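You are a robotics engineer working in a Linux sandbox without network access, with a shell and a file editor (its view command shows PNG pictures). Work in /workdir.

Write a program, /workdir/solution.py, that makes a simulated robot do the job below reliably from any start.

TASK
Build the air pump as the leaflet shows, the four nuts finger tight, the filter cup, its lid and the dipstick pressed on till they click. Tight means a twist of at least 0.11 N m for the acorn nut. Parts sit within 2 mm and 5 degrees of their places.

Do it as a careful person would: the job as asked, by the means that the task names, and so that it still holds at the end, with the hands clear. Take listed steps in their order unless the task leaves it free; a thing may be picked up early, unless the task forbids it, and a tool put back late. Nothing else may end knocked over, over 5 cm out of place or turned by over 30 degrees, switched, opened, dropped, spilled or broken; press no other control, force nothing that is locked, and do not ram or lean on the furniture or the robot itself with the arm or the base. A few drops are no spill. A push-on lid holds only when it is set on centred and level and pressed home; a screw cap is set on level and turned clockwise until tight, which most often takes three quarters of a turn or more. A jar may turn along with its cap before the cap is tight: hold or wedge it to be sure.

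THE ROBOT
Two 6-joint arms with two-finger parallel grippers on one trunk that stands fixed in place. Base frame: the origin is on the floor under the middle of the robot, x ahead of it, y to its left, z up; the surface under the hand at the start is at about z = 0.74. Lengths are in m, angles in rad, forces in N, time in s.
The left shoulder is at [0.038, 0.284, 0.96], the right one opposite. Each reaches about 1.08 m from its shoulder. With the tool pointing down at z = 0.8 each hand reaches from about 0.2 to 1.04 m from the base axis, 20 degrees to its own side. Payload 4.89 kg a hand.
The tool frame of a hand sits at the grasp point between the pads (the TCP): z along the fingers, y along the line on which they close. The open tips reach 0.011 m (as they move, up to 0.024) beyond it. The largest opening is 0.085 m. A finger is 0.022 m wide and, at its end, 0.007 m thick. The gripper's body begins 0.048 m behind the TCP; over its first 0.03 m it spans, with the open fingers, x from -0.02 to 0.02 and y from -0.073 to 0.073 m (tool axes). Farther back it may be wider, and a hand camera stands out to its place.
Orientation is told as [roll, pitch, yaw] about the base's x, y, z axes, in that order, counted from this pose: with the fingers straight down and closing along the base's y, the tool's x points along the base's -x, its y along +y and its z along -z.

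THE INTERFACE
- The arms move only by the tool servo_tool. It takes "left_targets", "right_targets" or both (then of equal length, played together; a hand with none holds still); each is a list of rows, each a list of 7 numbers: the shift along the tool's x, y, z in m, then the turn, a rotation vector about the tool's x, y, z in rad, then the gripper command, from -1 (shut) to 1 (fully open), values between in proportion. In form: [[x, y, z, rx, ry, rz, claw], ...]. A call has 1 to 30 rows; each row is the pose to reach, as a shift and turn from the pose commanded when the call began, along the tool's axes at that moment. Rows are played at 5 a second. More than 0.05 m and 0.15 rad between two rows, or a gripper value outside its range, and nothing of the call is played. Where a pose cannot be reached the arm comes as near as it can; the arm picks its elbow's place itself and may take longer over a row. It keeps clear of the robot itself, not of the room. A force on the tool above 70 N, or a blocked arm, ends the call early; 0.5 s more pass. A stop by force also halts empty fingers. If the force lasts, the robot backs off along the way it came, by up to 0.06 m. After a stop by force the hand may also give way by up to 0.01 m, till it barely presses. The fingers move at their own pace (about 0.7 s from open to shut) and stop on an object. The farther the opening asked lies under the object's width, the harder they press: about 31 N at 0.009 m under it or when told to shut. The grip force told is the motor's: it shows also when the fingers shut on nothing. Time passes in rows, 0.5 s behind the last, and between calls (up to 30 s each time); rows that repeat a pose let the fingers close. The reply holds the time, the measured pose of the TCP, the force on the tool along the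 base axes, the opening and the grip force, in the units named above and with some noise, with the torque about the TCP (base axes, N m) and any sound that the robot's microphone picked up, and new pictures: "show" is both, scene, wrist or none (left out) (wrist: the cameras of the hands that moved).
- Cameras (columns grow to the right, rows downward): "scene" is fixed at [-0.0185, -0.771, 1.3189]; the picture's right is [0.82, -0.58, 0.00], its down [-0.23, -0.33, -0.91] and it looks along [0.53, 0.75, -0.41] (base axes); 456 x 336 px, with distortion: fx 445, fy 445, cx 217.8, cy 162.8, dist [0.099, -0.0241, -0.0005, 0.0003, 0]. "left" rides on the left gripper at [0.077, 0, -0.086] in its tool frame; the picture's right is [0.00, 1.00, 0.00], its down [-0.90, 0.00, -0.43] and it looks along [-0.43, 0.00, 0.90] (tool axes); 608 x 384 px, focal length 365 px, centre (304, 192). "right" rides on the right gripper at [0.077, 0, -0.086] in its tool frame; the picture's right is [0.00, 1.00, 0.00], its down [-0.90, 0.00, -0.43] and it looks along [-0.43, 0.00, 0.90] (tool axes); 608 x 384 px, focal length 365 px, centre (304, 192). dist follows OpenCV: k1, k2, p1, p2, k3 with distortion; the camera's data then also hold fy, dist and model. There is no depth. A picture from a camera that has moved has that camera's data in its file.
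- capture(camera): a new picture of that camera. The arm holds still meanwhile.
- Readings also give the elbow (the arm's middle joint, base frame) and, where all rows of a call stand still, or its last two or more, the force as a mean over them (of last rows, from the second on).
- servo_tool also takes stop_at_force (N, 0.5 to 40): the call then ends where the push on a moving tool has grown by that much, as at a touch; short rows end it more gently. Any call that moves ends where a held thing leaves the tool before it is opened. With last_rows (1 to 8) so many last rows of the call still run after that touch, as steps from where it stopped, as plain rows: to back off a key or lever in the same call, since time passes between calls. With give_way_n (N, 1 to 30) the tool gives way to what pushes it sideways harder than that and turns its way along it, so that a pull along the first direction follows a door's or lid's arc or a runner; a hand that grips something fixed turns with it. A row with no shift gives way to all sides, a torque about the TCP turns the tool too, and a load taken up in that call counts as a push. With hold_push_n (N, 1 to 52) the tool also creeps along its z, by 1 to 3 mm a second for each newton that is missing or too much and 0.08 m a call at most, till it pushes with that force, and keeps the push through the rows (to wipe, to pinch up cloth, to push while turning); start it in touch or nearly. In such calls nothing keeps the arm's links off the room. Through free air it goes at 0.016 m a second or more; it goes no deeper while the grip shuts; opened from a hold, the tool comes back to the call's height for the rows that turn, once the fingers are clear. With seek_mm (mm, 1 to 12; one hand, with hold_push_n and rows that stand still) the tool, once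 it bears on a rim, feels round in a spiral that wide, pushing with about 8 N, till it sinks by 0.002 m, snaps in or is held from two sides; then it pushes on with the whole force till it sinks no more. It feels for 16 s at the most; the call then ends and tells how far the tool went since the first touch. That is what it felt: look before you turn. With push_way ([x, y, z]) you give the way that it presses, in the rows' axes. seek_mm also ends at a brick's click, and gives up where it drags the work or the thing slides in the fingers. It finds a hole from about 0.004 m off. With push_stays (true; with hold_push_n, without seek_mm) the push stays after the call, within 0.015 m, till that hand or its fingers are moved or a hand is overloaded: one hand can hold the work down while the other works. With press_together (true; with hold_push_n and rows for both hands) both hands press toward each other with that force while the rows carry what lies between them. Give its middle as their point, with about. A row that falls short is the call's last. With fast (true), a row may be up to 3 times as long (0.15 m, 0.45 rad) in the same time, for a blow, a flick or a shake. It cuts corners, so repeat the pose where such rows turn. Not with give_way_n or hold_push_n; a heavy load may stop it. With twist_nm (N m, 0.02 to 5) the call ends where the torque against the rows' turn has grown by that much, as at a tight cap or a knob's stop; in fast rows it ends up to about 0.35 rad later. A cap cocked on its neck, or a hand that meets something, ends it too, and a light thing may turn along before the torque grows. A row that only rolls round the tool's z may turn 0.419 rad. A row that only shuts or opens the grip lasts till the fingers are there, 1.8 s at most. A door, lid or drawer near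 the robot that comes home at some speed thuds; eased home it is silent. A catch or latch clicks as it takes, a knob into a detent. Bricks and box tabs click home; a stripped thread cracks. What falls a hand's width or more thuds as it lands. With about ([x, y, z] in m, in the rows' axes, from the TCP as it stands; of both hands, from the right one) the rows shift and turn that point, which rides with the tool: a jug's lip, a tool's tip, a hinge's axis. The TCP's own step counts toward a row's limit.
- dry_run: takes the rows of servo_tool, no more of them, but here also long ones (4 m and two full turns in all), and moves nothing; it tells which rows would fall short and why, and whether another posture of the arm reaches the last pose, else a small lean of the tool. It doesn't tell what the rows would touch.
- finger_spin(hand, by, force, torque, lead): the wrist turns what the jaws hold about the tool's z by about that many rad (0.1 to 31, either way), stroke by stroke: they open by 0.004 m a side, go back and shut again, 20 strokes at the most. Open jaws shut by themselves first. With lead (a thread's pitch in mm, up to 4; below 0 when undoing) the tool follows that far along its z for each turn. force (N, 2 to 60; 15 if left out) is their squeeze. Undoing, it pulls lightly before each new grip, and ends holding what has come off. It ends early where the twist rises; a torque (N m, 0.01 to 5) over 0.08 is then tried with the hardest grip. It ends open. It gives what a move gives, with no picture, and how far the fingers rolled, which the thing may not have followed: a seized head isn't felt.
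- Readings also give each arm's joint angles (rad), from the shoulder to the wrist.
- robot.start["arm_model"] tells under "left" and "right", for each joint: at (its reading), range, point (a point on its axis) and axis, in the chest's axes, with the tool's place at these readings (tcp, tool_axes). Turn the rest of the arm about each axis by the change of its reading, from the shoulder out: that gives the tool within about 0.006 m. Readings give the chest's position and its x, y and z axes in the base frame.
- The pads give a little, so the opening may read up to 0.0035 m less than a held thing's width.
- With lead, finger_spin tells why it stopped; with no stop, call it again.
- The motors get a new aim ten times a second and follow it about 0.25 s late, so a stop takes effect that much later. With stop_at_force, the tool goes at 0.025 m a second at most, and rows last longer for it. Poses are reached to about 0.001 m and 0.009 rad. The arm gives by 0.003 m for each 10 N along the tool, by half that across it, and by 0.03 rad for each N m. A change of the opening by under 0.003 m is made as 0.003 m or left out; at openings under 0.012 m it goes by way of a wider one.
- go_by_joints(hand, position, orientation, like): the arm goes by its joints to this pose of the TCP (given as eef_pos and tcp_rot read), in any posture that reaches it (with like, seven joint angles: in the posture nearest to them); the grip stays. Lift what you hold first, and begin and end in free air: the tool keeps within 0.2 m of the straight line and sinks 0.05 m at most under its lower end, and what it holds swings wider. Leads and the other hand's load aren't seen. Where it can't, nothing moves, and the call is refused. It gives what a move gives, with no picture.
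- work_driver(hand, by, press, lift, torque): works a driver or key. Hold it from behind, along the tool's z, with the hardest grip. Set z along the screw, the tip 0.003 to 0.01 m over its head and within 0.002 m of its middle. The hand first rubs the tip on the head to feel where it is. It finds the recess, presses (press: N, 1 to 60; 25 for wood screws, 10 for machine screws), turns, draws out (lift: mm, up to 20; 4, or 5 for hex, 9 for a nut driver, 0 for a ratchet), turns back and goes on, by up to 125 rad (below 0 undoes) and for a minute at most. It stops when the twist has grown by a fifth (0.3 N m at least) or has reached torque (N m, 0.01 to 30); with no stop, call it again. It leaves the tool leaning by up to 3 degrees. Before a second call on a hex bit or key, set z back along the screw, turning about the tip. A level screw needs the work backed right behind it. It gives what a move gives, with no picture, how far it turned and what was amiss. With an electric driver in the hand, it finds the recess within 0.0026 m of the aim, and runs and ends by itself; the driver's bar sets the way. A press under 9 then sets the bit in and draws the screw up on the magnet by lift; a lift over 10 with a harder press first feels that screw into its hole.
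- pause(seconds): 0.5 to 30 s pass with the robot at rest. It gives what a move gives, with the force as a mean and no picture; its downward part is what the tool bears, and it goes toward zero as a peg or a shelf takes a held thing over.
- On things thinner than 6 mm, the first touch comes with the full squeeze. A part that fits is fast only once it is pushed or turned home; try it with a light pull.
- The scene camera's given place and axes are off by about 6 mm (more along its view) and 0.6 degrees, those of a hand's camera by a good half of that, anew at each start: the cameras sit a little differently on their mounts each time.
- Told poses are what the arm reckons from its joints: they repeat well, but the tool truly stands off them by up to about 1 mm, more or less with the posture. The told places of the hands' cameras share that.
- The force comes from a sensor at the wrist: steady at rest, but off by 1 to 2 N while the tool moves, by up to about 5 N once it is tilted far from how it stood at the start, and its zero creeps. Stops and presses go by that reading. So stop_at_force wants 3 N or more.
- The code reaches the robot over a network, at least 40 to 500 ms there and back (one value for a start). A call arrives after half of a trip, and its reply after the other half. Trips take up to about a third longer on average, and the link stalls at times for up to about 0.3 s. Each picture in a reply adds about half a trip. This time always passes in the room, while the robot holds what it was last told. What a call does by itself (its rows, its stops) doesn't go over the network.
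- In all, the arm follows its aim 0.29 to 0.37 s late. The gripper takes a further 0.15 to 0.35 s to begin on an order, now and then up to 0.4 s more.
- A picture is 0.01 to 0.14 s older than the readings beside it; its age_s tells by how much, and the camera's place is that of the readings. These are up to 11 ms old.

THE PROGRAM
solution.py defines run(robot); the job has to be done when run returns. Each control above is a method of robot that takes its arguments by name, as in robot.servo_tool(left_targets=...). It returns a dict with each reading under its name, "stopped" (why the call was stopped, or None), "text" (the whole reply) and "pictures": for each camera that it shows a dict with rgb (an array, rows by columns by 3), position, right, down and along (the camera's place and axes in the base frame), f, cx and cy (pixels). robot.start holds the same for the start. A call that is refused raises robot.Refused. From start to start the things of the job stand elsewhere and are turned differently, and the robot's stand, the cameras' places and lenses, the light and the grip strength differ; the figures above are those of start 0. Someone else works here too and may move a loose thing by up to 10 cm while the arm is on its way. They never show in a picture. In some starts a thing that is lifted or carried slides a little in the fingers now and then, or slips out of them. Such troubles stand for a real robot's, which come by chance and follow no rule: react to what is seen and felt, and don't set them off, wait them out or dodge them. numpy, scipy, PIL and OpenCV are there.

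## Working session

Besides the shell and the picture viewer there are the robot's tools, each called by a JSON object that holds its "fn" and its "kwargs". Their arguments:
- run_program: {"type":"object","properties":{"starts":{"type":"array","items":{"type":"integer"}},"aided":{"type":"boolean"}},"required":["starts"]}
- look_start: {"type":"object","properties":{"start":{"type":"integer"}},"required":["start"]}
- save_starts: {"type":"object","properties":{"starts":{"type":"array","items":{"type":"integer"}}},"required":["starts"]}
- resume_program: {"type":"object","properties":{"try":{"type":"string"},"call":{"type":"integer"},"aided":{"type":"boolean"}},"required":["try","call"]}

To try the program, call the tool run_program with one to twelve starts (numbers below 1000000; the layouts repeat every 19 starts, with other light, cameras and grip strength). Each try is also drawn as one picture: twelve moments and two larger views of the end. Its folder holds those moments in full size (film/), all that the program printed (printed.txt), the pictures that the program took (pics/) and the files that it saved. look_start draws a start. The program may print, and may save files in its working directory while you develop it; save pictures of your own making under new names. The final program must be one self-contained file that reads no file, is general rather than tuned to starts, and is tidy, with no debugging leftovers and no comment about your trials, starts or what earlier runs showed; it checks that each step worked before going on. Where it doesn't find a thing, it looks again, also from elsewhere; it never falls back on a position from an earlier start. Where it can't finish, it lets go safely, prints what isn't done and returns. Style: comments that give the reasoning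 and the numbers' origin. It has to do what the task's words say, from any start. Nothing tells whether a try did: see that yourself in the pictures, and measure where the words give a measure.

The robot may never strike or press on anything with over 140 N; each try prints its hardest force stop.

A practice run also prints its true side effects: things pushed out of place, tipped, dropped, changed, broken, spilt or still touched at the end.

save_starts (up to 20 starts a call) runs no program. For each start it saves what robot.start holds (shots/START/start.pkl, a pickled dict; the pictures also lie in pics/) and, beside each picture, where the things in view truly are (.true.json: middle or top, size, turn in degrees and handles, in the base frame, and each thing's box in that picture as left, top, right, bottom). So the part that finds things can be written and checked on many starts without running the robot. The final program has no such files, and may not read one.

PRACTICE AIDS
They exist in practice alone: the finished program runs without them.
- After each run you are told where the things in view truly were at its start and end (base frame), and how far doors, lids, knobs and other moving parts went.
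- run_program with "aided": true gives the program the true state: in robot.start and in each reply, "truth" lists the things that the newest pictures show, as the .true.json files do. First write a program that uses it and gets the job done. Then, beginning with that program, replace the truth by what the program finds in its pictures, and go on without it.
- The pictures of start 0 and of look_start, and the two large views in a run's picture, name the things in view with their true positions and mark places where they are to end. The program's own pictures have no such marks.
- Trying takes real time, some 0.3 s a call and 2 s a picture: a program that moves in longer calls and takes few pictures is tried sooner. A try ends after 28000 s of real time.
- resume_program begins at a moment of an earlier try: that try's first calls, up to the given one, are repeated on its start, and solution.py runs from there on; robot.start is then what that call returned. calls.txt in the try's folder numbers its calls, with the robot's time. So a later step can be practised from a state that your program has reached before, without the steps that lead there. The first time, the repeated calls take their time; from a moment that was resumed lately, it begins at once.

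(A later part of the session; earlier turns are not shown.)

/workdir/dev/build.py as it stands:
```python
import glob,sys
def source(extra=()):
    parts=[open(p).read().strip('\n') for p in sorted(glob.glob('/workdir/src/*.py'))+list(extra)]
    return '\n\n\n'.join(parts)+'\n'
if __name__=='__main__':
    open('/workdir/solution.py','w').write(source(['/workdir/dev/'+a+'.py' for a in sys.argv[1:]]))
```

```bash
cd /workdir
df -h /workdir | tail -1; du -sh runs; free -g | head -2; python3 dev/build.py log; grep -c . solution.py; grep -n "^STOP_AT" solution.py
```

```text
/dev/vda        252G  2.4G   79G   3% /
931M	runs
               total        used        free      shared  buff/cache   available
Mem:               3           0           3           0           0           3
1736
2015:STOP_AT=None
```

{"fn": "run_program", "kwargs": {"starts": [104,108,111,112,113,95,96,98,100,101,103,106], "aided": true}}

```text
start 104: the program ran to its end; ended at 854 s after 457 calls; force stops 0; side effects: none; picture: runs/023_start104/film.png
truly, at the start (base frame, m): base gasket middle [0.476, 0.129, 0.762], turned -99.0 degrees; copper gasket middle [0.399, 0.237, 0.762], turned -87.0 degrees; head gasket middle [0.48, 0.242, 0.762], turned -90.0 degrees; valve plate middle [0.385, 0.127, 0.765], turned -90.0 degrees; finned cylinder middle [0.311, -0.04, 0.77], turned 112.0 degrees; intake valve middle [0.367, -0.15, 0.748], turned 140.0 degrees; outlet valve middle [0.299, -0.262, 0.748], turned 97.0 degrees; cylinder head middle [0.343, 0.361, 0.756], turned 177.0 degrees; stud washer middle [0.485, -0.215, 0.76], turned -90.0 degrees; stud washer middle [0.485, -0.265, 0.76], turned -90.0 degrees; stud washer middle [0.485, -0.315, 0.76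], turned -90.0 degrees; stud washer middle [0.485, -0.365, 0.76], turned -90.0 degrees; filter element middle [0.436, -0.447, 0.751], turned -89.0 degrees; acorn nut middle [0.332, -0.408, 0.747], turned 78.0 degrees; acorn nut middle [0.514, -0.01, 0.747], turned 74.0 degrees; acorn nut middle [0.422, -0.337, 0.747], turned 40.0 degrees
truly, at the end (base frame, m): base gasket middle [0.44, -0.071, 0.826], turned -90.0 degrees; copper gasket middle [0.44, -0.07, 0.887], turned -90.0 degrees; valve plate middle [0.439, -0.07, 0.892], turned -90.0 degrees; finned cylinder middle [0.44, -0.07, 0.856], turned 90.0 degrees; cylinder head middle [0.44, -0.079, 0.914], turned -90.0 degrees; stud washer middle [0.46, -0.039, 0.925], turned -105.0 degrees; stud washer middle [0.42, -0.101, 0.925], turned 150.0 degrees; stud washer middle [0.46, -0.101, 0.925], turned -90.0 degrees; stud washer middle [0.421, -0.039, 0.925], turned 15.0 degrees; filter element middle [0.436, -0.447, 0.751], turned -89.0 degrees; acorn nut middle [0.33, -0.386, 0.75], turned 21.0 degrees; acorn nut middle [0.39, -0.325, 0.747], turned -179.0 degrees; acorn nut middle [0.293, -0.206, 0.747], turned -89.0 degrees; filter cup middle [0.522, -0.136, 0.749], turned -78.0 degrees; filter lid middle [0.426, -0.238, 0.754], turned -51.0 degrees; oil dipstick middle [0.514, -0.453, 0.75], turned 21.0 degrees
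Stopped: the acorn nut could not be fitted.
Not fitted: acorn nut, filter cup, filter element, filter lid, dipstick.

start 108: the program ran to its end; ended at 872 s after 356 calls; force stops 0; side effects: none; picture: runs/023_start108/film.png
truly, at the start (base frame, m): base gasket middle [0.63, 0.177, 0.762], turned -90.0 degrees; copper gasket middle [0.535, 0.292, 0.762], turned -90.0 degrees; head gasket middle [0.636, 0.291, 0.762], turned -89.0 degrees; valve plate middle [0.545, 0.175, 0.765], turned -85.0 degrees; finned cylinder middle [0.458, 0.008, 0.77], turned -107.0 degrees; intake valve middle [0.487, -0.12, 0.748], turned -68.0 degrees; outlet valve middle [0.452, -0.365, 0.748], turned -27.0 degrees; cylinder head middle [0.453, 0.229, 0.756], turned -87.0 degrees; stud washer middle [0.635, -0.165, 0.76], turned -90.0 degrees; stud washer middle [0.635, -0.215, 0.76], turned -90.0 degrees; stud washer middle [0.635, -0.265, 0.76], turned -90.0 degrees; stud washer middle [0.635, -0.315, 0.76], turned -90.0 degrees; filter element middle [0.55, -0.3, 0.751], turned 131.0 degrees; acorn nut middle [0.569, -0.19, 0.747], turned 78.0 degrees; acorn nut middle [0.399, -0.121, 0.747], turned -119.0 degrees; acorn nut middle [0.656, -0.122, 0.747], turned -11.0 degrees
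truly, at the end (base frame, m): valve plate middle [0.59, -0.02, 0.892], turned -91.0 degrees; finned cylinder middle [0.59, -0.02, 0.856], turned -91.0 degrees; cylinder head middle [0.591, -0.029, 0.914], turned -90.0 degrees; filter element middle [0.55, -0.3, 0.751], turned 131.0 degrees; acorn nut middle [0.472, 0.132, 0.747], turned -55.0 degrees; acorn nut middle [0.569, -0.19, 0.747], turned 78.0 degrees; acorn nut middle [0.399, -0.121, 0.747], turned -119.0 degrees; acorn nut middle [0.656, -0.122, 0.747], turned -11.0 degrees; filter lid middle [0.425, -0.468, 0.754], turned -175.0 degrees; oil dipstick middle [0.504, -0.22, 0.75], turned -151.0 degrees; rotor vane middle [0.51, -0.685, 0.762], turned 0.0 degrees; rotor vane middle [0.51, -0.721, 0.762], turned 0.0 degrees
Trying again: the intake valve is not where it was.
Trying again: the fingers did not close on the washer.
Trying again: the washer is not where it was.
Stopped: there is no way to grip the washer where it lies.
Not fitted: washer, acorn nut, filter cup, filter element, filter lid, dipstick.

start 111: the program ran to its end; ended at 2239 s after 669 calls; force stops 0; side effects: none; picture: runs/023_start111/film.png
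truly, at the start (base frame, m): base gasket middle [0.529, 0.228, 0.762], turned -95.0 degrees; copper gasket middle [0.44, 0.343, 0.762], turned -106.0 degrees; head gasket middle [0.532, 0.347, 0.762], turned -85.0 degrees; valve plate middle [0.453, 0.226, 0.764], turned -91.0 degrees; finned cylinder middle [0.381, 0.113, 0.77], turned -33.0 degrees; intake valve middle [0.579, -0.085, 0.748], turned 63.0 degrees; outlet valve middle [0.591, -0.179, 0.748], turned 53.0 degrees; cylinder head middle [0.333, 0.379, 0.756], turned 119.0 degrees; stud washer middle [0.535, -0.115, 0.76], turned -90.0 degrees; stud washer middle [0.535, -0.165, 0.76], turned -90.0 degrees; stud washer middle [0.535, -0.215, 0.76], turned -90.0 degrees; stud washer middle [0.535, -0.265, 0.76], turned -90.0 degrees; filter element middle [0.43, -0.059, 0.751], turned 82.0 degrees; acorn nut middle [0.547, -0.368, 0.747], turned 73.0 degrees; acorn nut middle [0.296, -0.254, 0.747], turned -156.0 degrees; acorn nut middle [0.341, -0.074, 0.747], turned 52.0 degrees
truly, at the end (base frame, m): valve plate middle [0.491, 0.03, 0.892], turned -90.0 degrees; finned cylinder middle [0.49, 0.03, 0.856], turned 90.0 degrees; cylinder head middle [0.49, 0.021, 0.914], turned -90.0 degrees; stud washer middle [0.471, 0.061, 0.924], turned 135.0 degrees; acorn nut middle [0.47, -0.001, 0.936], turned -135.0 degrees; acorn nut middle [0.51, 0.061, 0.936], turned -136.0 degrees; acorn nut middle [0.471, 0.061, 0.936], turned 157.0 degrees; filter cup middle [0.49, 0.033, 0.933], turned 36.0 degrees; filter lid middle [0.49, 0.033, 0.947], turned -79.0 degrees; oil dipstick middle [0.686, -0.295, 0.753], turned 126.0 degrees; rotor vane middle [0.41, -0.671, 0.762], turned 0.0 degrees; rotor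 vane middle [0.41, -0.635, 0.762], turned 0.0 degrees; cylinder liner middle [0.53, -0.785, 0.758], turned -50.0 degrees; end plate middle [0.53, -0.67, 0.747], turned -115.0 degrees
Trying again: the left hand was stopped: stopped in row 5 (left hand): the held thing left the tool; the commanded pose is now the measured one.
Trying again: the washer is not where it was.
Trying again: the washer is not where it was.
Trying again: the right hand was stopped: stopped in row 1 (right hand): the held thing left the tool; the commanded pose is now the measured one.
Trying again: a finger met something over the acorn nut.
Trying again: the right hand has no free way.
Trying again: the right hand was stopped: stopped in row 16 (right hand): the held thing left the tool; the commanded pose is now the measured one.
Trying again: no camera can be brought to the dipstick.
Trying again: no camera can be brought to the dipstick.
Trying again: no camera can be brought to the dipstick.
Trying again: no camera can be brought to the dipstick.
Trying again: no camera can be brought to the dipstick.
Trying again: no camera can be brought to the dipstick.
Trying again: no camera can be brought to the dipstick.
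Trying again: no camera can be brought to the dipstick.
Trying again: no camera can be brought to the dipstick.
Trying again: no camera can be brought to the dipstick.
Stopped: the dipstick could not be fitted.
Not fitted: dipstick.

start 112: the program ran to its end; ended at 751 s after 298 calls; force stops 0; side effects: none; picture: runs/023_start112/film.png
truly, at the start (base frame, m): base gasket middle [0.63, 0.177, 0.762], turned -90.0 degrees; copper gasket middle [0.554, 0.299, 0.76], turned -89.0 degrees; head gasket middle [0.63, 0.292, 0.762], turned -90.0 degrees; valve plate middle [0.555, 0.174, 0.764], turned -88.0 degrees; finned cylinder middle [0.453, 0.08, 0.77], turned 100.0 degrees; intake valve middle [0.588, -0.167, 0.748], turned -109.0 degrees; outlet valve middle [0.449, -0.245, 0.748], turned -163.0 degrees; cylinder head middle [0.425, 0.313, 0.756], turned 105.0 degrees; stud washer middle [0.635, -0.165, 0.76], turned -90.0 degrees; stud washer middle [0.635, -0.215, 0.76], turned -90.0 degrees; stud washer middle [0.635, -0.265, 0.76], turned -90.0 degrees; stud washer middle [0.635, -0.315, 0.76], turned -90.0 degrees; filter element middle [0.62, -0.492, 0.751], turned 12.0 degrees; acorn nut middle [0.602, 0.069, 0.747], turned 16.0 degrees; acorn nut middle [0.681, -0.285, 0.747], turned 149.0 degrees; acorn nut middle [0.41, -0.312, 0.747], turned -78.0 degrees
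truly, at the end (base frame, m): copper gasket middle [0.589, -0.02, 0.887], turned -90.0 degrees; head gasket middle [0.59, -0.02, 0.897], turned 90.0 degrees; valve plate middle [0.591, -0.02, 0.892], turned -90.0 degrees; finned cylinder middle [0.59, -0.02, 0.856], turned 90.0 degrees; cylinder head middle [0.591, -0.029, 0.914], turned -90.0 degrees; filter element middle [0.62, -0.492, 0.751], turned 12.0 degrees; acorn nut middle [0.602, 0.069, 0.747], turned 16.0 degrees; acorn nut middle [0.41, -0.312, 0.747], turned -78.0 degrees; acorn nut middle [0.497, -0.335, 0.747], turned 179.0 degrees; filter cup middle [0.58, -0.367, 0.749], turned 12.0 degrees; filter lid middle [0.548, -0.264, 0.754], turned 66.0 degrees; rotor vane middle [0.51, -0.685, 0.762], turned 0.0 degrees; rotor vane middle [0.51, -0.721, 0.762], turned 0.0 degrees
Trying again: the right hand was stopped: stopped in row 13 (right hand): the held thing left the tool; the commanded pose is now the measured one.
Trying again: the right hand was stopped: stopped in row 8 (right hand): the held thing left the tool; the commanded pose is now the measured one.
Trying again: the washer is not where it was.
Stopped: there is no way to grip the washer where it lies.
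Not fitted: washer, acorn nut, filter cup, filter element, filter lid, dipstick.

start 113: the program ran to its end; ended at 1996 s after 665 calls; force stops 0; side effects: none; picture: runs/023_start113/film.png
truly, at the start (base frame, m): base gasket middle [0.479, 0.274, 0.762], turned -99.0 degrees; copper gasket middle [0.379, 0.397, 0.762], turned -93.0 degrees; head gasket middle [0.485, 0.395, 0.762], turned -89.0 degrees; valve plate middle [0.386, 0.285, 0.765], turned -86.0 degrees; finned cylinder middle [0.317, 0.133, 0.77], turned 119.0 degrees; outlet valve middle [0.273, -0.044, 0.748], turned -138.0 degrees; cylinder head middle [0.393, 0.511, 0.756], turned 164.0 degrees; stud washer middle [0.485, -0.065, 0.76], turned -90.0 degrees; stud washer middle [0.485, -0.115, 0.76], turned -90.0 degrees; stud washer middle [0.485, -0.165, 0.76], turned -90.0 degrees; stud washer middle [0.485, -0.215, 0.76], turned -90.0 degrees; filter element middle [0.432, -0.178, 0.751], turned 171.0 degrees; acorn nut middle [0.42, -0.234, 0.747], turned -148.0 degrees; acorn nut middle [0.539, -0.217, 0.747], turned 129.0 degrees; acorn nut middle [0.448, -0.033, 0.747], turned -167.0 degrees; acorn nut middle [0.493, -0.002, 0.747], turned 124.0 degrees
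truly, at the end (base frame, m): base gasket middle [0.44, 0.081, 0.826], turned -90.0 degrees; head gasket middle [0.44, 0.081, 0.897], turned 90.0 degrees; valve plate middle [0.441, 0.08, 0.892], turned -90.0 degrees; finned cylinder middle [0.44, 0.08, 0.856], turned 90.0 degrees; cylinder head middle [0.441, 0.071, 0.914], turned -90.0 degrees; stud washer middle [0.42, 0.111, 0.924], turned -59.0 degrees; stud washer middle [0.421, 0.049, 0.924], turned -90.0 degrees; stud washer middle [0.46, 0.111, 0.924], turned -30.0 degrees; stud washer middle [0.459, 0.049, 0.924], turned -29.0 degrees; filter element middle [0.441, 0.085, 0.944], turned -129.0 degrees; acorn nut middle [0.459, 0.111, 0.936], turned -138.0 degrees; acorn nut middle [0.42, 0.049, 0.936], turned -135.0 degrees; acorn nut middle [0.421, 0.111, 0.936], turned 36.0 degrees; acorn nut middle [0.46, 0.049, 0.936], turned 156.0 degrees; filter lid middle [0.441, 0.084, 0.947], turned 86.0 degrees; oil dipstick middle [0.388, 0.08, 0.789], turned -179.0 degrees
Trying again: the outlet valve is not where it was.
Trying again: the right hand was stopped: stopped in row 15 (right hand): the held thing left the tool; the commanded pose is now the measured one.
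The pump is built.

start 95: the program ran to its end; ended at 2023 s after 650 calls; force stops 0; side effects: none; picture: runs/023_start95/film.png
truly, at the start (base frame, m): base gasket middle [0.583, 0.282, 0.762], turned -86.0 degrees; copper gasket middle [0.479, 0.388, 0.762], turned -87.0 degrees; head gasket middle [0.568, 0.389, 0.762], turned -83.0 degrees; valve plate middle [0.501, 0.28, 0.765], turned -90.0 degrees; finned cylinder middle [0.364, 0.103, 0.77], turned -92.0 degrees; intake valve middle [0.638, -0.217, 0.748], turned 170.0 degrees; outlet valve middle [0.432, 0.087, 0.748], turned 65.0 degrees; cylinder head middle [0.373, 0.382, 0.756], turned -108.0 degrees; stud washer middle [0.585, -0.065, 0.76], turned -90.0 degrees; stud washer middle [0.585, -0.115, 0.76], turned -90.0 degrees; stud washer middle [0.585, -0.165, 0.76], turned -90.0 degrees; stud washer middle [0.585, -0.215, 0.76], turned -90.0 degrees; filter element middle [0.553, -0.35, 0.751], turned 110.0 degrees; acorn nut middle [0.46, 0.045, 0.747], turned -16.0 degrees; acorn nut middle [0.538, 0.183, 0.747], turned 19.0 degrees; acorn nut middle [0.623, -0.317, 0.747], turned -53.0 degrees
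truly, at the end (base frame, m): copper gasket middle [0.54, 0.08, 0.887], turned 90.0 degrees; head gasket middle [0.54, 0.08, 0.897], turned 90.0 degrees; valve plate middle [0.54, 0.08, 0.892], turned 89.0 degrees; finned cylinder middle [0.54, 0.08, 0.856], turned -90.0 degrees; cylinder head middle [0.541, 0.071, 0.914], turned -90.0 degrees; stud washer middle [0.559, 0.049, 0.924], turned -61.0 degrees; stud washer middle [0.559, 0.111, 0.924], turned -44.0 degrees; stud washer middle [0.521, 0.048, 0.924], turned -105.0 degrees; stud washer middle [0.52, 0.111, 0.924], turned 0.0 degrees; filter element middle [0.54, 0.084, 0.944], turned -160.0 degrees; acorn nut middle [0.521, 0.111, 0.936], turned -144.0 degrees; acorn nut middle [0.521, 0.049, 0.936], turned -23.0 degrees; acorn nut middle [0.56, 0.049, 0.936], turned 95.0 degrees; acorn nut middle [0.56, 0.111, 0.936], turned -17.0 degrees; filter cup middle [0.541, 0.084, 0.933], turned -165.0 degrees; filter lid middle [0.541, 0.084, 0.947], turned -160.0 degrees
Trying again: the fingers did not close on the washer.
Trying again: the dipstick is not where it was.
The pump is built.

start 96: the program ran to its end; ended at 632 s after 277 calls; force stops 0; side effects: none; picture: runs/023_start96/film.png
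truly, at the start (base frame, m): base gasket middle [0.477, 0.183, 0.762], turned -87.0 degrees; copper gasket middle [0.39, 0.294, 0.762], turned -92.0 degrees; head gasket middle [0.479, 0.292, 0.762], turned -90.0 degrees; valve plate middle [0.391, 0.184, 0.765], turned -87.0 degrees; finned cylinder middle [0.297, 0.072, 0.77], turned 1.0 degrees; intake valve middle [0.492, -0.098, 0.748], turned -104.0 degrees; outlet valve middle [0.241, -0.195, 0.748], turned -63.0 degrees; cylinder head middle [0.38, 0.413, 0.756], turned -165.0 degrees; stud washer middle [0.485, -0.165, 0.76], turned -90.0 degrees; stud washer middle [0.485, -0.215, 0.76], turned -90.0 degrees; stud washer middle [0.485, -0.265, 0.76], turned -90.0 degrees; stud washer middle [0.485, -0.315, 0.76], turned -90.0 degrees; filter element middle [0.434, -0.247, 0.751], turned -166.0 degrees; acorn nut middle [0.533, -0.089, 0.747], turned 103.0 degrees; acorn nut middle [0.375, -0.125, 0.747], turned -16.0 degrees; acorn nut middle [0.444, -0.144, 0.747], turned -173.0 degrees
truly, at the end (base frame, m): valve plate middle [0.44, -0.02, 0.892], turned -89.0 degrees; finned cylinder middle [0.44, -0.02, 0.856], turned 90.0 degrees; cylinder head middle [0.44, -0.029, 0.914], turned -90.0 degrees; stud washer middle [0.576, -0.301, 0.743], turned -37.0 degrees; filter element middle [0.434, -0.247, 0.751], turned -166.0 degrees; acorn nut middle [0.533, -0.089, 0.747], turned 103.0 degrees; acorn nut middle [0.375, -0.125, 0.747], turned -16.0 degrees; acorn nut middle [0.444, -0.144, 0.747], turned -173.0 degrees; acorn nut middle [0.309, -0.086, 0.747], turned -22.0 degrees; filter cup middle [0.361, -0.217, 0.749], turned 40.0 degrees; filter lid middle [0.515, -0.423, 0.754], turned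 -32.0 degrees; oil dipstick middle [0.315, -0.436, 0.75], turned 21.0 degrees; rotor vane middle [0.36, -0.685, 0.762], turned 0.0 degrees; rotor vane middle [0.36, -0.721, 0.762], turned 0.0 degrees; end plate middle [0.48, -0.72, 0.747], turned -115.0 degrees; cylinder liner middle [0.48, -0.835, 0.758], turned -50.0 degrees
Trying again: the left hand was stopped: stopped in row 7 (left hand): the held thing left the tool; the commanded pose is now the measured one.
Trying again: the washer is not where it was.
Stopped: there is no way to grip the washer where it lies.
Not fitted: washer, acorn nut, filter cup, filter element, filter lid, dipstick.

start 98: the program ran to its end; ended at 1972 s after 599 calls; force stops 0; side effects: none; picture: runs/023_start98/film.png
truly, at the start (base frame, m): base gasket middle [0.631, 0.234, 0.762], turned -89.0 degrees; copper gasket middle [0.542, 0.335, 0.762], turned -79.0 degrees; head gasket middle [0.625, 0.335, 0.762], turned -87.0 degrees; valve plate middle [0.554, 0.221, 0.764], turned -95.0 degrees; finned cylinder middle [0.467, 0.021, 0.77], turned -155.0 degrees; intake valve middle [0.484, -0.058, 0.748], turned 44.0 degrees; outlet valve middle [0.475, -0.117, 0.748], turned 56.0 degrees; cylinder head middle [0.418, 0.302, 0.756], turned -112.0 degrees; stud washer middle [0.635, -0.115, 0.76], turned -90.0 degrees; stud washer middle [0.635, -0.165, 0.76], turned -90.0 degrees; stud washer middle [0.635, -0.215, 0.76], turned -90.0 degrees; stud washer middle [0.635, -0.265, 0.76], turned -90.0 degrees; filter element middle [0.582, -0.169, 0.751], turned -69.0 degrees; acorn nut middle [0.588, -0.08, 0.747], turned 90.0 degrees; acorn nut middle [0.6, -0.244, 0.747], turned -8.0 degrees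; acorn nut middle [0.569, -0.309, 0.747], turned 83.0 degrees
truly, at the end (base frame, m): base gasket middle [0.59, 0.029, 0.826], turned -90.0 degrees; copper gasket middle [0.59, 0.03, 0.887], turned -90.0 degrees; head gasket middle [0.59, 0.03, 0.897], turned 90.0 degrees; valve plate middle [0.59, 0.03, 0.892], turned 90.0 degrees; finned cylinder middle [0.59, 0.03, 0.856], turned -90.0 degrees; cylinder head middle [0.59, 0.021, 0.914], turned -90.0 degrees; stud washer middle [0.61, 0.061, 0.924], turned -60.0 degrees; stud washer middle [0.571, -0.001, 0.924], turned -105.0 degrees; stud washer middle [0.571, 0.061, 0.924], turned -76.0 degrees; filter element middle [0.591, 0.035, 0.944], turned 6.0 degrees; acorn nut middle [0.57, -0.001, 0.936], turned 105.0 degrees; acorn nut middle [0.61, -0.001, 0.936], turned 155.0 degrees; acorn nut middle [0.571, 0.061, 0.936], turned -142.0 degrees; acorn nut middle [0.61, 0.061, 0.936], turned 165.0 degrees; filter cup middle [0.59, 0.034, 0.933], turned 177.0 degrees; filter lid middle [0.59, 0.034, 0.947], turned -157.0 degrees
Trying again: the right hand was stopped: stopped in row 10 (right hand): the held thing left the tool; the commanded pose is now the measured one.
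Trying again: the acorn nut is not where it was.
The pump is built.

start 100: the program ran to its end; ended at 986 s after 372 calls; force stops 0; side effects: none; picture: runs/023_start100/film.png
truly, at the start (base frame, m): base gasket middle [0.533, 0.271, 0.762], turned -90.0 degrees; copper gasket middle [0.439, 0.396, 0.762], turned -90.0 degrees; head gasket middle [0.537, 0.392, 0.762], turned -92.0 degrees; valve plate middle [0.437, 0.282, 0.765], turned -87.0 degrees; finned cylinder middle [0.306, 0.163, 0.77], turned -171.0 degrees; intake valve middle [0.583, -0.113, 0.748], turned -121.0 degrees; outlet valve middle [0.367, -0.215, 0.748], turned 93.0 degrees; cylinder head middle [0.335, 0.385, 0.756], turned -55.0 degrees; stud washer middle [0.535, -0.065, 0.76], turned -90.0 degrees; stud washer middle [0.535, -0.115, 0.76], turned -90.0 degrees; stud washer middle [0.535, -0.165, 0.76], turned -90.0 degrees; stud washer middle [0.535, -0.215, 0.76], turned -90.0 degrees; filter element middle [0.469, -0.196, 0.751], turned -33.0 degrees; acorn nut middle [0.442, 0.173, 0.747], turned -168.0 degrees; acorn nut middle [0.616, 0.169, 0.747], turned -136.0 degrees; acorn nut middle [0.372, -0.15, 0.747], turned 108.0 degrees
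truly, at the end (base frame, m): base gasket middle [0.49, 0.08, 0.826], turned -90.0 degrees; copper gasket middle [0.491, 0.079, 0.887], turned 90.0 degrees; head gasket middle [0.49, 0.079, 0.897], turned 90.0 degrees; valve plate middle [0.49, 0.079, 0.892], turned -90.0 degrees; finned cylinder middle [0.49, 0.08, 0.856], turned 90.0 degrees; cylinder head middle [0.49, 0.071, 0.914], turned -90.0 degrees; stud washer middle [0.541, -0.216, 0.757], turned -92.0 degrees; filter element middle [0.469, -0.196, 0.751], turned -33.0 degrees; acorn nut middle [0.442, 0.173, 0.747], turned -168.0 degrees; acorn nut middle [0.616, 0.169, 0.747], turned -136.0 degrees; acorn nut middle [0.372, -0.15, 0.747], turned 108.0 degrees; acorn nut middle [0.417, -0.141, 0.747], turned -135.0 degrees; filter cup middle [0.473, -0.037, 0.749], turned 128.0 degrees; filter lid middle [0.354, 0.031, 0.754], turned -11.0 degrees; oil dipstick middle [0.301, -0.085, 0.75], turned 51.0 degrees; rotor vane middle [0.41, -0.621, 0.762], turned 0.0 degrees
Trying again: the fingers did not close on the washer.
Trying again: the washer is not where it was.
Trying again: the fingers did not close on the washer.
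Trying again: the washer is not where it was.
Trying again: the washer is not where it was.
Trying again: the washer is not where it was.
Trying again: the fingers did not close on the washer.
Trying again: the washer is not where it was.
Stopped: no washer is to be seen.
Not fitted: washer, acorn nut, filter cup, filter element, filter lid, dipstick.

start 101: the program ran to its end; ended at 795 s after 270 calls; force stops 0; side effects: none; picture: runs/023_start101/film.png
truly, at the start (base frame, m): base gasket middle [0.63, 0.227, 0.762], turned -90.0 degrees; copper gasket middle [0.554, 0.334, 0.761], turned -93.0 degrees; head gasket middle [0.63, 0.342, 0.762], turned -90.0 degrees; valve plate middle [0.537, 0.221, 0.765], turned -97.0 degrees; finned cylinder middle [0.428, 0.049, 0.77], turned -74.0 degrees; intake valve middle [0.702, -0.145, 0.748], turned 45.0 degrees; outlet valve middle [0.513, 0.034, 0.748], turned 68.0 degrees; cylinder head middle [0.435, 0.224, 0.756], turned -122.0 degrees; stud washer middle [0.635, -0.115, 0.76], turned -90.0 degrees; stud washer middle [0.635, -0.165, 0.76], turned -90.0 degrees; stud washer middle [0.635, -0.215, 0.76], turned -90.0 degrees; stud washer middle [0.635, -0.265, 0.76], turned -90.0 degrees; filter element middle [0.566, -0.265, 0.751], turned -3.0 degrees; acorn nut middle [0.595, 0.109, 0.747], turned 73.0 degrees; acorn nut middle [0.389, -0.071, 0.747], turned 12.0 degrees; acorn nut middle [0.523, -0.107, 0.747], turned 87.0 degrees
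truly, at the end (base frame, m): base gasket middle [0.59, 0.03, 0.826], turned -89.0 degrees; copper gasket middle [0.59, 0.03, 0.887], turned -90.0 degrees; head gasket middle [0.59, 0.03, 0.897], turned 90.0 degrees; valve plate middle [0.591, 0.029, 0.892], turned -90.0 degrees; finned cylinder middle [0.59, 0.03, 0.856], turned -90.0 degrees; intake valve middle [0.591, 0.041, 0.899], turned 91.0 degrees; outlet valve middle [0.591, 0.018, 0.899], turned -8.0 degrees; stud washer middle [0.635, -0.265, 0.76], turned -90.0 degrees; filter element middle [0.566, -0.265, 0.751], turned -3.0 degrees; acorn nut middle [0.595, 0.109, 0.747], turned 73.0 degrees; filter cup middle [0.553, -0.158, 0.749], turned 179.0 degrees; filter lid middle [0.588, -0.376, 0.754], turned -104.0 degrees; rotor vane middle [0.51, -0.671, 0.762], turned 0.0 degrees; rotor vane middle [0.51, -0.635, 0.762], turned 0.0 degrees
Trying again: the left hand was stopped: stopped in row 10 (left hand): the held thing left the tool; the commanded pose is now the measured one.
Stopped: no cylinder head is to be seen.
Not fitted: cylinder head, washer, acorn nut, filter cup, filter element, filter lid, dipstick.

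start 103: the program ran to its end; ended at 722 s after 299 calls; force stops 0; side effects: none; picture: runs/023_start103/film.png
truly, at the start (base frame, m): base gasket middle [0.58, 0.278, 0.762], turned -94.0 degrees; copper gasket middle [0.483, 0.389, 0.762], turned -94.0 degrees; head gasket middle [0.583, 0.399, 0.762], turned -87.0 degrees; valve plate middle [0.485, 0.277, 0.765], turned -90.0 degrees; finned cylinder middle [0.433, 0.006, 0.77], turned 100.0 degrees; intake valve middle [0.393, -0.139, 0.748], turned 38.0 degrees; outlet valve middle [0.348, 0.022, 0.748], turned -22.0 degrees; cylinder head middle [0.389, 0.364, 0.756], turned 67.0 degrees; stud washer middle [0.585, -0.065, 0.76], turned -90.0 degrees; stud washer middle [0.584, -0.131, 0.75], turned -88.0 degrees; stud washer middle [0.585, -0.165, 0.76], turned -90.0 degrees; stud washer middle [0.585, -0.215, 0.76], turned -90.0 degrees; filter element middle [0.597, -0.318, 0.751], turned -146.0 degrees; acorn nut middle [0.506, -0.257, 0.747], turned -21.0 degrees; acorn nut middle [0.621, -0.042, 0.747], turned -21.0 degrees; acorn nut middle [0.646, 0.116, 0.747], turned -161.0 degrees
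truly, at the end (base frame, m): base gasket middle [0.54, 0.079, 0.826], turned -90.0 degrees; head gasket middle [0.54, 0.08, 0.897], turned 90.0 degrees; valve plate middle [0.539, 0.08, 0.892], turned -90.0 degrees; finned cylinder middle [0.54, 0.08, 0.856], turned 90.0 degrees; cylinder head middle [0.54, 0.071, 0.914], turned -90.0 degrees; stud washer middle [0.584, -0.131, 0.75], turned -87.0 degrees; stud washer middle [0.654, -0.275, 0.741], turned 176.0 degrees; filter element middle [0.597, -0.318, 0.751], turned -146.0 degrees; acorn nut middle [0.506, -0.257, 0.747], turned -21.0 degrees; acorn nut middle [0.621, -0.042, 0.747], turned -21.0 degrees; acorn nut middle [0.49, -0.114, 0.747], turned -135.0 degrees; filter cup middle [0.395, -0.222, 0.749], turned -29.0 degrees; filter lid middle [0.531, -0.019, 0.754], turned 69.0 degrees; oil dipstick middle [0.471, -0.196, 0.75], turned -14.0 degrees; rotor vane middle [0.46, -0.621, 0.762], turned 0.0 degrees; rotor vane middle [0.46, -0.585, 0.762], turned 0.0 degrees
Trying again: the intake valve is not where it was.
Trying again: the left hand was stopped: stopped in row 7 (left hand): the held thing left the tool; the commanded pose is now the measured one.
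Trying again: the fingers did not close on the washer.
Trying again: the washer is not where it was.
Stopped: there is no way to grip the washer where it lies.
Not fitted: washer, acorn nut, filter cup, filter element, filter lid, dipstick.

start 106: the program ran to its end; ended at 701 s after 306 calls; force stops 0; side effects: none; picture: runs/023_start106/film.png
truly, at the start (base frame, m): base gasket middle [0.481, 0.178, 0.762], turned -100.0 degrees; copper gasket middle [0.395, 0.294, 0.762], turned -74.0 degrees; head gasket middle [0.48, 0.292, 0.762], turned -90.0 degrees; valve plate middle [0.385, 0.177, 0.765], turned -90.0 degrees; finned cylinder middle [0.301, 0.06, 0.77], turned 135.0 degrees; outlet valve middle [0.355, -0.311, 0.748], turned -102.0 degrees; cylinder head middle [0.284, 0.355, 0.756], turned -88.0 degrees; filter element middle [0.493, -0.105, 0.751], turned -88.0 degrees; acorn nut middle [0.38, -0.208, 0.747], turned -19.0 degrees; acorn nut middle [0.445, -0.231, 0.747], turned 148.0 degrees; acorn nut middle [0.394, -0.118, 0.747], turned -71.0 degrees; acorn nut middle [0.257, -0.03, 0.747], turned 76.0 degrees; filter cup middle [0.493, 0.083, 0.749], turned -32.0 degrees; filter lid middle [0.371, -0.393, 0.754], turned -106.0 degrees; oil dipstick middle [0.298, -0.128, 0.75], turned -15.0 degrees; gear leaflet middle [0.676, -0.24, 0.873], turned 90.0 degrees
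truly, at the end (base frame, m): valve plate middle [0.44, -0.02, 0.892], turned -90.0 degrees; finned cylinder middle [0.44, -0.02, 0.856], turned 90.0 degrees; cylinder head middle [0.44, -0.028, 0.914], turned -90.0 degrees; stud washer middle [0.486, -0.23, 0.75], turned -93.0 degrees; stud washer middle [0.49, -0.26, 0.757], turned -68.0 degrees; acorn nut middle [0.38, -0.208, 0.747], turned -19.0 degrees; acorn nut middle [0.39, -0.289, 0.747], turned -179.0 degrees; acorn nut middle [0.394, -0.118, 0.747], turned -71.0 degrees; filter cup middle [0.493, 0.083, 0.749], turned -32.0 degrees; filter lid middle [0.371, -0.393, 0.754], turned -106.0 degrees; rotor vane middle [0.36, -0.685, 0.762], turned 0.0 degrees; rotor vane middle [0.36, -0.721, 0.762], turned 0.0 degrees; end plate middle [0.48, -0.72, 0.747], turned -115.0 degrees; cylinder liner middle [0.48, -0.835, 0.758], turned -50.0 degrees
Trying again: the fingers did not close on the washer.
Trying again: the washer is not where it was.
Stopped: there is no way to grip the washer where it lies.
Not fitted: washer, acorn nut, filter cup, filter element, filter lid, dipstick.
```

```bash
cd /workdir
w(){ echo "--- $1"; awk '/===== washer/{f=1} f' runs/023_start$1/log.txt | grep -v 'settle' | cut -c1-175 | head -$2; }; w 108 45; w 106 60
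```

```text
--- 108
  432.0 ===== washer calls 193
  432.0 choose left  straight=True cost 1.2 open 29 pick [  45.3 -291.7   43.1] side120 lean9 place [ 20.4  34.3 209. ] side75 lean9 
  438.2 update #51 [  46.  -295.6   19. ] yaw0 tilt0.0 score 0.95 err[ 0.  -1.  -0.3] tilt0 
  438.2 choose left  straight=True cost 1.3 open 29 pick [  44.3 -292.6   41.5] side120 lean9 place [ 20.4  34.3 209. ] side75 lean9 
  447.8 update #52 [  46.3 -295.7   20.7] yaw0 tilt0.0 score 0.91 err[ 0.3 -1.1  1.4] tilt0 
  450.0 feel False by 7.6 -> [  44.3 -293.    43.1] F[-0.4  0.2  0.2] 
  451.4 grip ask 6.8 gap 16.8 force 26 
  458.0 in_fingers #53 moved(tool) [-0.2 -0.  -0. ] rot [ 0.   0.6 -0. ] support 0.62 (was 0.59) err[ 0.1 -0.3  0.5] tilt1 
  461.2 feel True by 16.8 -> [ 20.   34.3 208.8] F[-1.2  0.2  0.4] 
  461.2 lower True lacking -0.1 goal over seat 3.0 
  462.5 grip ask 23.8 gap 23.5 force 0 
  466.6 seen_on #54 off [ 0.  -0.4 -0.5] tilt 0.2 seat:err[ 1.  -0.2 -0.8] tilt0 
  466.6 ===== washer calls 210
  466.6 choose left  straight=True cost 0.7 open 29 pick [  45.8 -195.    42.9] side135 lean0 place [-19.5 -31.  208.2] side150 lean0 
  473.0 update #55 [  45.6 -195.8   19.3] yaw0 tilt0.0 score 0.94 err[ 0.4 -1.2 -0. ] tilt0 
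  473.0 choose left  straight=True cost 0.8 open 29 pick [  45.6 -195.8   42. ] side75 lean0 place [-19.5 -31.  208.2] side150 lean0 
  478.2 update #56 [  45.7 -195.8   19.9] yaw0 tilt0.0 score 0.94 err[ 0.5 -1.2  0.6] tilt0 
  480.4 feel False by 6.3 -> [  46.  -195.3   42.4] F[-0.2 -0.5  0.4] 
  482.0 grip ask 6.8 gap 16.8 force 25 
  487.8 in_fingers #57 moved(tool) [-0.   0.1 -0. ] rot [-0.  -0.8 -0. ] support 0.77 (was 0.73) err[ 0.4 -1.  -0.1] tilt1 
  490.9 feel True by 18.2 -> [-19.6 -30.9 208.3] F[-0.3 -1.   1. ] 
  490.9 lower True lacking 0.2 goal over seat 2.0 
  492.7 grip ask 23.8 gap 24.1 force 0 
  496.7 seen_on #58 off [ 0.6 -0.1 -0.4] tilt 0.2 seat:err[ 0.5  0.1 -0.8] tilt0 
  496.7 ===== washer calls 226
  496.7 choose left  straight=True cost 0.7 open 29 pick [  45.8 -144.7   43. ] side150 lean0 place [ 19.5 -31.  208.2] side150 lean0 
  503.2 update #59 [  45.2 -144.7   18.9] yaw0 tilt0.0 score 0.97 err[ 0.4 -0.1 -0.4] tilt0 
  503.2 choose left  straight=True cost 0.7 open 29 pick [  45.2 -144.7   41.6] side180 lean0 place [ 19.5 -31.  208.2] side150 lean0 
  508.4 update #60 [  44.9 -145.    21.5] yaw0 tilt0.0 score 0.88 err[ 0.  -0.5  2.2] tilt0 
  513.5 feel False by 6.3 -> [  45.  -145.7   44.1] F[-0.7 -0.4  0.1] 
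  515.3 grip ask 6.8 gap 11.2 force 1 
  520.7 ease F[-0.6  0.1 -2. ] at [  45.  -144.8   44.6] 
  522.0 grip ask 14.4 gap 14.3 force 0 
  523.1 recover ok 
  523.1 choose left  straight=True cost 0.7 open 29 pick [  44.9 -145.    44.2] side-150 lean0 place [ 19.5 -31.  208.2] side150 lean0 
  527.1   ! update Mishap the washer is not where it was
  530.8 ease F[-0.6  0.7 -0.3] at [  68.1 -127.5   92. ] 
  532.1 grip ask 20.3 gap 20.4 force 0 
  533.3 recover ok 
  533.3 choose left  straight=True cost 1.0 open 29 pick [  46.5 -241.2   42.8] side-90 lean9 place [ 21.9 -33.4 209. ] side135 lean9 
  538.6 update #62 [  45.7 -245.    18.1] yaw0 tilt0.0 score 0.95 err[ 0.1 -0.4 -1.1] tilt0 [1.4s]
  538.6 choose left  straight=True cost 1.0 open 29 pick [  45.7 -241.6   40.6] side-90 lean9 place [ 21.9 -33.4 209. ] side135 lean9 
  543.9 update #63 [  45.8 -245.1   19.3] yaw0 tilt0.0 score 0.94 err[ 0.2 -0.5  0.1] tilt0 
  547.1 feel False by 7.6 -> [  45.4 -241.6   42.2] F[-0.2  0.1  0.1] 
  548.4 grip ask 6.8 gap 16.8 force 29 
--- 106
  509.8 ===== washer calls 218
  509.8 choose left  straight=True cost 0.8 open 29 pick [  44.8 -244.8   43.1] side150 lean0 place [ 19.5  31.  208.2] side-180 lean0 [1.0s]
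  518.8 update #52 [  44.9 -245.3   18.7] yaw0 tilt0.0 score 0.89 err[-0.1  0.  -0.1] tilt0 
  518.8 choose left  straight=True cost 0.9 open 29 pick [  44.9 -245.3   41.5] side135 lean0 place [ 19.5  31.  208.2] side-180 lean0 [1.0s]
  526.3 update #53 [  44.8 -245.4   19.9] yaw0 tilt0.0 score 0.92 err[-0.2 -0.2  1.1] tilt0 
  531.4 feel False by 6.3 -> [  44.7 -245.5   43.3] F[0.4 0.1 0. ] 
  533.6 note left stopped=stopped in row 1 (left hand): the held thing left the tool; the commanded pose is now the measured one heard=None rolled=None at [  44.2 -247.4   49.
  533.6 grip ask 6.8 gap 7.6 force 0 
  538.9 ease F[0.2 0.  2.4] at [  44.3 -247.8   50.9] 
  540.2 grip ask 13.6 gap 13.7 force 0 
  541.4 recover ok 
  541.4 choose left  straight=True cost 0.9 open 29 pick [  44.8 -245.4   42.7] side60 lean0 place [ 19.5  31.  208.2] side-180 lean0 [1.0s]
  547.8   ! update Mishap the washer is not where it was
  559.0 ease F[-0.5 -0.2  2.8] at [  62.9 -213.8   84.8] 
  560.2 grip ask 19.7 gap 19.6 force 0 
  561.3 recover ok 
  561.3 choose left  straight=True cost 0.7 open 29 pick [  45.1 -145.1   41.9] side150 lean0 place [ 19.5  31.  208.2] side-180 lean0 
  565.5 update #55 [  45.  -145.3   18.7] yaw0 tilt0.0 score 0.97 err[-0.1 -0.  -0.2] tilt0 [1.1s]
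  565.5 choose left  straight=True cost 0.8 open 29 pick [  45.  -145.3   41.4] side150 lean0 place [ 19.5  31.  208.2] side-180 lean0 
  571.2 update #56 [  44.9 -145.3   19.4] yaw0 tilt0.0 score 0.96 err[-0.1 -0.1  0.6] tilt0 
  573.5 feel False by 6.3 -> [  44.9 -145.5   42.3] F[-0.2  0.3  0.4] 
  575.1 grip ask 6.8 gap 16.7 force 33 
  580.9 in_fingers #57 moved(tool) [-0.2 -0.  -0.1] rot [-0.  -0.5 -0. ] support 0.64 (was 0.57) err[-0.2  0.2  0.5] tilt1 
  583.7 feel False by 18.3 -> [ 19.7  30.8 207.6] F[-0.3  0.5  1.6] 
  583.7 lower True lacking -0.6 goal over seat 2.0 
  585.8 grip ask 23.7 gap 23.6 force 0 
  589.6 seen_on #58 off [-1.1  0.   2.7] tilt 0.6 seat:err[-0.5  0.3 -0.4] tilt0 
  589.6 ===== washer calls 264
  589.6 choose left  straight=True cost 0.8 open 29 pick [  44.9 -294.7   42.8] side105 lean0 place [-19.5 -31.  208.2] side135 lean0 
  596.2 update #59 [  45.  -295.6   20. ] yaw0 tilt0.0 score 0.90 err[ 0.  -0.3  1.2] tilt0 [1.4s]
  596.2 choose left  straight=True cost 0.9 open 29 pick [  45.  -295.6   42.8] side90 lean0 place [-19.5 -31.  208.2] side135 lean0 
  606.8 update #60 [  45.  -295.5   19.3] yaw0 tilt0.0 score 0.93 err[-0.  -0.2  0.5] tilt0 
  611.0 feel False by 6.3 -> [  45.2 -295.7   41.8] F[0.  0.  0.3] 
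  612.3 grip ask 6.8 gap 16.7 force 34 
  618.3 in_fingers #61 moved(tool) [-0.1  0.1 -0. ] rot [ 0.  -0.5  0. ] support 0.77 (was 0.74) err[ 0.5 -0.5  0.6] tilt1 
  621.1 feel False by 18.4 -> [-19.4 -31.4 207.5] F[-0.1  0.1  1.4] 
  621.1 lower True lacking -0.5 goal over seat 2.0 
  622.3 grip ask 23.7 gap 23.2 force 0 
  626.3 seen_on #62 off [-0.   0.1  0.3] tilt 0.1 seat:err[ 0.5  0.3 -0.4] tilt0 
  626.3 ===== washer calls 283
  626.3 choose left  straight=True cost 1.3 open 29 pick [  46.4 -210.1   34.6] side90 lean0 place [ 19.5 -31.  208.3] side150 lean0 
  631.8 update #63 [  46.6 -210.3    7.8] yaw0 tilt0.0 score 0.86 err[ 0.6  0.  -1. ] tilt0 [1.3s]
  631.8 choose NONE [  46.6 -210.3    7.8] yaw0 tilt0.0 [3.7s]
  631.8 choose right rough straight=False cost 5.5 open 34 pick [   4.9 -209.9   27.4] side180 lean0 place [ -50.  -269.5   27.3] side-148 lean0 [2.3s]
  659.5 update #64 [  -0.4 -219.     7.1] yaw148 tilt90.0 score 0.77 err[-0.1  0.6  0.4] tilt90 
  663.1 feel False by 14.0 -> [   4.8 -210.7   27.2] F[ 0.6  0.3 -0.2] 
  664.4 grip ask 12.2 gap 22.3 force 34 
  671.8 feel True by 20.0 -> [ -49.5 -270.2   27.1] F[0.7 0.4 0.5] 
  673.1 grip ask 29.3 gap 29.2 force 0 
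  674.1 put_down [ -50.  -279.5    7. ] yaw180 tilt90.0 
  674.1 choose NONE [  46.6 -210.3    7.8] yaw0 tilt0.0 [5.4s]
  682.8 update #66 [  46.9 -210.     7.4] yaw0 tilt0.0 score 0.92 err[ 0.9  0.3 -1.4] tilt0 [2.0s]
  682.8 choose NONE [  46.9 -210.     7.4] yaw0 tilt0.0 [5.0s]
  682.8 choose NONE [  46.9 -210.     7.4] yaw0 tilt0.0 [4.0s]
  682.8   ! install Failed there is no way to grip the washer where it lies
  700.5 end, cpu 104 calls 306 pics 67
```

```bash
cd /workdir; for s in 111 112 113 96 98 101 103; do echo "--- $s"; grep -v settle runs/023_start$s/log.txt | grep -B2 -A7 'left the tool; the c.*heard' | grep -v 'ease\|recover ok\|! ' | sed 's/stopped in row//; s/the commanded pose is now the measured one//; s/rolled=None//' | cut -c1-150; done
```

```text
--- 111
  328.4 feel False by 17.5 -> [-36.9 196.2  29.6] F[-1.5 -0.2 -0.7] 
  330.1 grip ask 72.0 gap 81.9 force 28 
  333.5 note left stopped= 5 (left hand): the held thing left the tool;  heard=None  at [-36.7 195.9 208.1] gap 72.3 
  336.8 grip ask 78.3 gap 78.4 force 0 
  342.1 choose left  straight=True cost 3.1 open 70 pick [-17.6 177.7  40.7] side-93 lean23 place [  0.   17.7 175.2] side90 lean18 
  347.8 update #32 [-21.6 195.4  14.9] yaw173 tilt12.4 score 0.84 err[ 0.1  0.2 -1. ] tilt13 [1.6s]
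  347.8 choose left  straight=True cost 3.0 open 70 pick [-13.7 213.1  40.9] side79 lean20 place [  0.   17.7 175.2] side90 lean18 
  355.7 update #33 [-21.9 195.2  15.8] yaw173 tilt13.1 score 0.81 err[-0.1  0.1 -0.1] tilt13 
--
  850.0 feel False by 14.3 -> [ -62.2 -198.2   25.5] F[-0.9  1.   0. ] 
  851.9 grip ask 6.2 gap 16.0 force 28 
  853.4 note right stopped= 1 (right hand): the held thing left the tool;  heard=None  at [ -62.2 -198.3   50.8] gap 6.1 
  856.6 grip ask 12.1 gap 12.2 force 0 
  858.1 choose right  straight=False cost 7.2 open 28 pick [-139.4 -111.2   27.3] side-38 lean36 place [-133.1 -153.8   21. ] side110 lean54 
  864.1 update #74 [-156.1  -98.     6.9] yaw52 tilt90.0 score 0.75 err[0.7 0.1 0.1] tilt90 
  864.1 choose right  straight=False cost 7.3 open 28 pick [-139.5 -110.8   26.9] side-38 lean36 place [-133.1 -153.8   21. ] side110 lean54 
  876.5 update #75 [-156.1  -98.     6.9] yaw52 tilt90.0 score 0.75 err[0.7 0.1 0.1] tilt90 
--
 2110.8 feel False by 18.7 -> [ -60.3 -143.1   25.8] F[-0.9  1.2 -1.7] 
 2112.7 grip ask 10.0 gap 19.5 force 28 
 2123.9 note right stopped= 16 (right hand): the held thing left the tool;  heard=thud  at [  24.4 -100.9  316.6] gap 9.3 
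 2127.1 grip ask 15.3 gap 15.4 force 0 
 2146.5 choose NONE [ 177.8 -348.6   10. ] yaw128 tilt90.0 
 2159.0 grip ask 35.4 gap 35.5 force 0 
--- 112
  501.5 feel False by 6.3 -> [  44.4 -245.    41.8] F[-1.3  0.4  1. ] 
  503.2 grip ask 6.8 gap 16.8 force 22 
  508.5 note right stopped= 13 (right hand): the held thing left the tool;  heard=thud  at [ 27.8   3.4 248.2] gap 7.7 
  520.4 grip ask 13.7 gap 13.7 force 0 
  521.7 choose right  straight=True cost 0.6 open 29 pick [  44.6 -145.    42.9] side-165 lean0 place [ 19.5  31.  208.2] side-135 lean0 
  527.2 update #51 [  45.  -144.7   19.1] yaw0 tilt0.0 score 0.98 err[ 0.1 -0.2  0.1] tilt0 [1.5s]
  527.2 choose right  straight=True cost 0.6 open 29 pick [  45.  -144.7   41.8] side180 lean0 place [ 19.5  31.  208.2] side-135 lean0 
  533.1 update #52 [  45.  -144.8   19.3] yaw0 tilt0.0 score 0.94 err[ 0.1 -0.2  0.4] tilt0 
--
  604.3 feel False by 6.3 -> [  44.7 -294.6   42.1] F[-0.9  0.   1.2] 
  605.9 grip ask 6.8 gap 16.8 force 21 
  609.6 note right stopped= 8 (right hand): the held thing left the tool;  heard=thud  at [  47.9 -270.   247.8] gap 7.7 
  612.6 grip ask 13.7 gap 13.7 force 0 
  618.0 choose right  straight=True cost 0.6 open 29 pick [ 101.5 -305.    32.2] side-165 lean0 place [ 19.5 -31.  208.2] side-150 lean0 
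  623.7 update #62 [ 102.9 -304.9    2. ] yaw0 tilt0.0 score 0.88 err[-0.2  0.6  2.1] tilt0 [1.4s]
  623.7 choose right  straight=True cost 0.9 open 29 pick [ 102.9 -304.9   26.9] side165 lean0 place [ 19.5 -31.  208.3] side-150 lean0 
--- 113
 1165.7 feel False by 15.2 -> [-130.8  -55.1   23.4] F[-0.4 -1.7  0.6] 
 1167.2 grip ask 6.2 gap 16.0 force 26 
 1176.3 note right stopped= 15 (right hand): the held thing left the tool;  heard=None  at [-139.9  -61.1   77.9] gap 6.5 
 1180.6 grip ask 12.5 gap 12.2 force 0 
 1181.7 choose right rough straight=False cost 6.1 open 34 pick [ 54.3 -85.5  29.2] side-75 lean15 place [-143.3  -47.1   29. ] side-154 lean15 [5.1s]
 1197.6 update #88 [ 44.6 -87.4   7.3] yaw125 tilt90.0 score 0.74 err[-0.5  1.   0.1] tilt90 
 1197.6 choose right rough straight=False cost 6.1 open 34 pick [ 53.9 -85.6  29.2] side-75 lean15 place [-143.3  -47.    29. ] side-155 lean15 [5.1s]
--- 96
  572.7 feel False by 6.3 -> [  44.2 -295.3   42.9] F[-0.8 -0.4 -0.6] 
  574.2 grip ask 6.8 gap 16.6 force 28 
  577.3 note left stopped= 7 (left hand): the held thing left the tool;  heard=thud  at [  54.  -246.5  214.2] gap 6.1 
  579.9 grip ask 12.1 gap 12.2 force 0 
  599.9 choose right  straight=True cost 0.9 open 29 pick [ 128.7 -278.3   38.3] side180 lean9 place [-21.9  33.4 209. ] side135 lean9 
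  607.8 grip ask 70.6 gap 70.7 force 0 
--- 98
  943.4 feel False by 13.3 -> [ -71.3 -246.    27.8] F[0.1 1.6 0. ] 
  945.2 grip ask 6.2 gap 16.0 force 22 
  954.5 note right stopped= 10 (right hand): the held thing left the tool;  heard=None  at [ -86.8 -274.7   36.9] gap 6.8 
  957.5 grip ask 12.8 gap 12.7 force 0 
  958.8 choose right  straight=False cost 2.3 open 28 pick [  -3.  -110.    27.8] side180 lean0 place [ -80.  -150.    27.5] side-45 lean0 [3.2s]
  968.3 update #77 [ -12.5 -110.2    7.6] yaw90 tilt90.0 score 0.83 err[-0.4 -0.3  1.2] tilt90 
  968.3 choose right  straight=False cost 2.2 open 28 pick [  -3.  -110.3   28. ] side180 lean0 place [ -80.  -150.    27.5] side-45 lean0 [3.1s]
--- 101
  485.8 feel False by 27.2 -> [-152.   201.9   26.7] F[-0.2 -1.4  0.7] 
  487.6 grip ask 48.0 gap 58.0 force 36 
  491.9 note left stopped= 10 (left hand): the held thing left the tool;  heard=thud  at [-56.7 125.1 252.4] gap 47.5 
  493.4 note left stopped=None heard=thud  at [-56.6 125.2 252.2] gap 47.5 
  495.0 grip ask 53.5 gap 53.6 force 0 
  794.6 end, cpu 155 calls 270 pics 77
--- 103
  592.3 feel False by 6.3 -> [  45.5 -295.3   42.1] F[-0.8 -0.5  0.5] 
  593.8 grip ask 6.8 gap 16.8 force 28 
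  597.1 note left stopped= 7 (left hand): the held thing left the tool;  heard=thud  at [  48.3 -281.3  200.9] gap 6.9 
  599.8 grip ask 12.9 gap 12.7 force 0 
  601.0 choose left  straight=True cost 0.9 open 29 pick [  43.2 -209.    37.7] side90 lean0 place [ 19.5 -31.  208.2] side165 lean0 
  605.6 update #62 [  44.1 -210.    10.7] yaw0 tilt0.0 score 0.52 err[-0.5  0.7  1.6] tilt0 [1.4s]
  605.6 choose left  straight=True cost 1.1 open 29 pick [  44.1 -210.    35.5] side90 lean0 place [ 19.5 -31.  208.3] side165 lean0 
  611.0 update #63 [  44.3 -210.3    9.9] yaw0 tilt0.0 score 0.66 err[-0.3  0.5  0.9] tilt0 
```

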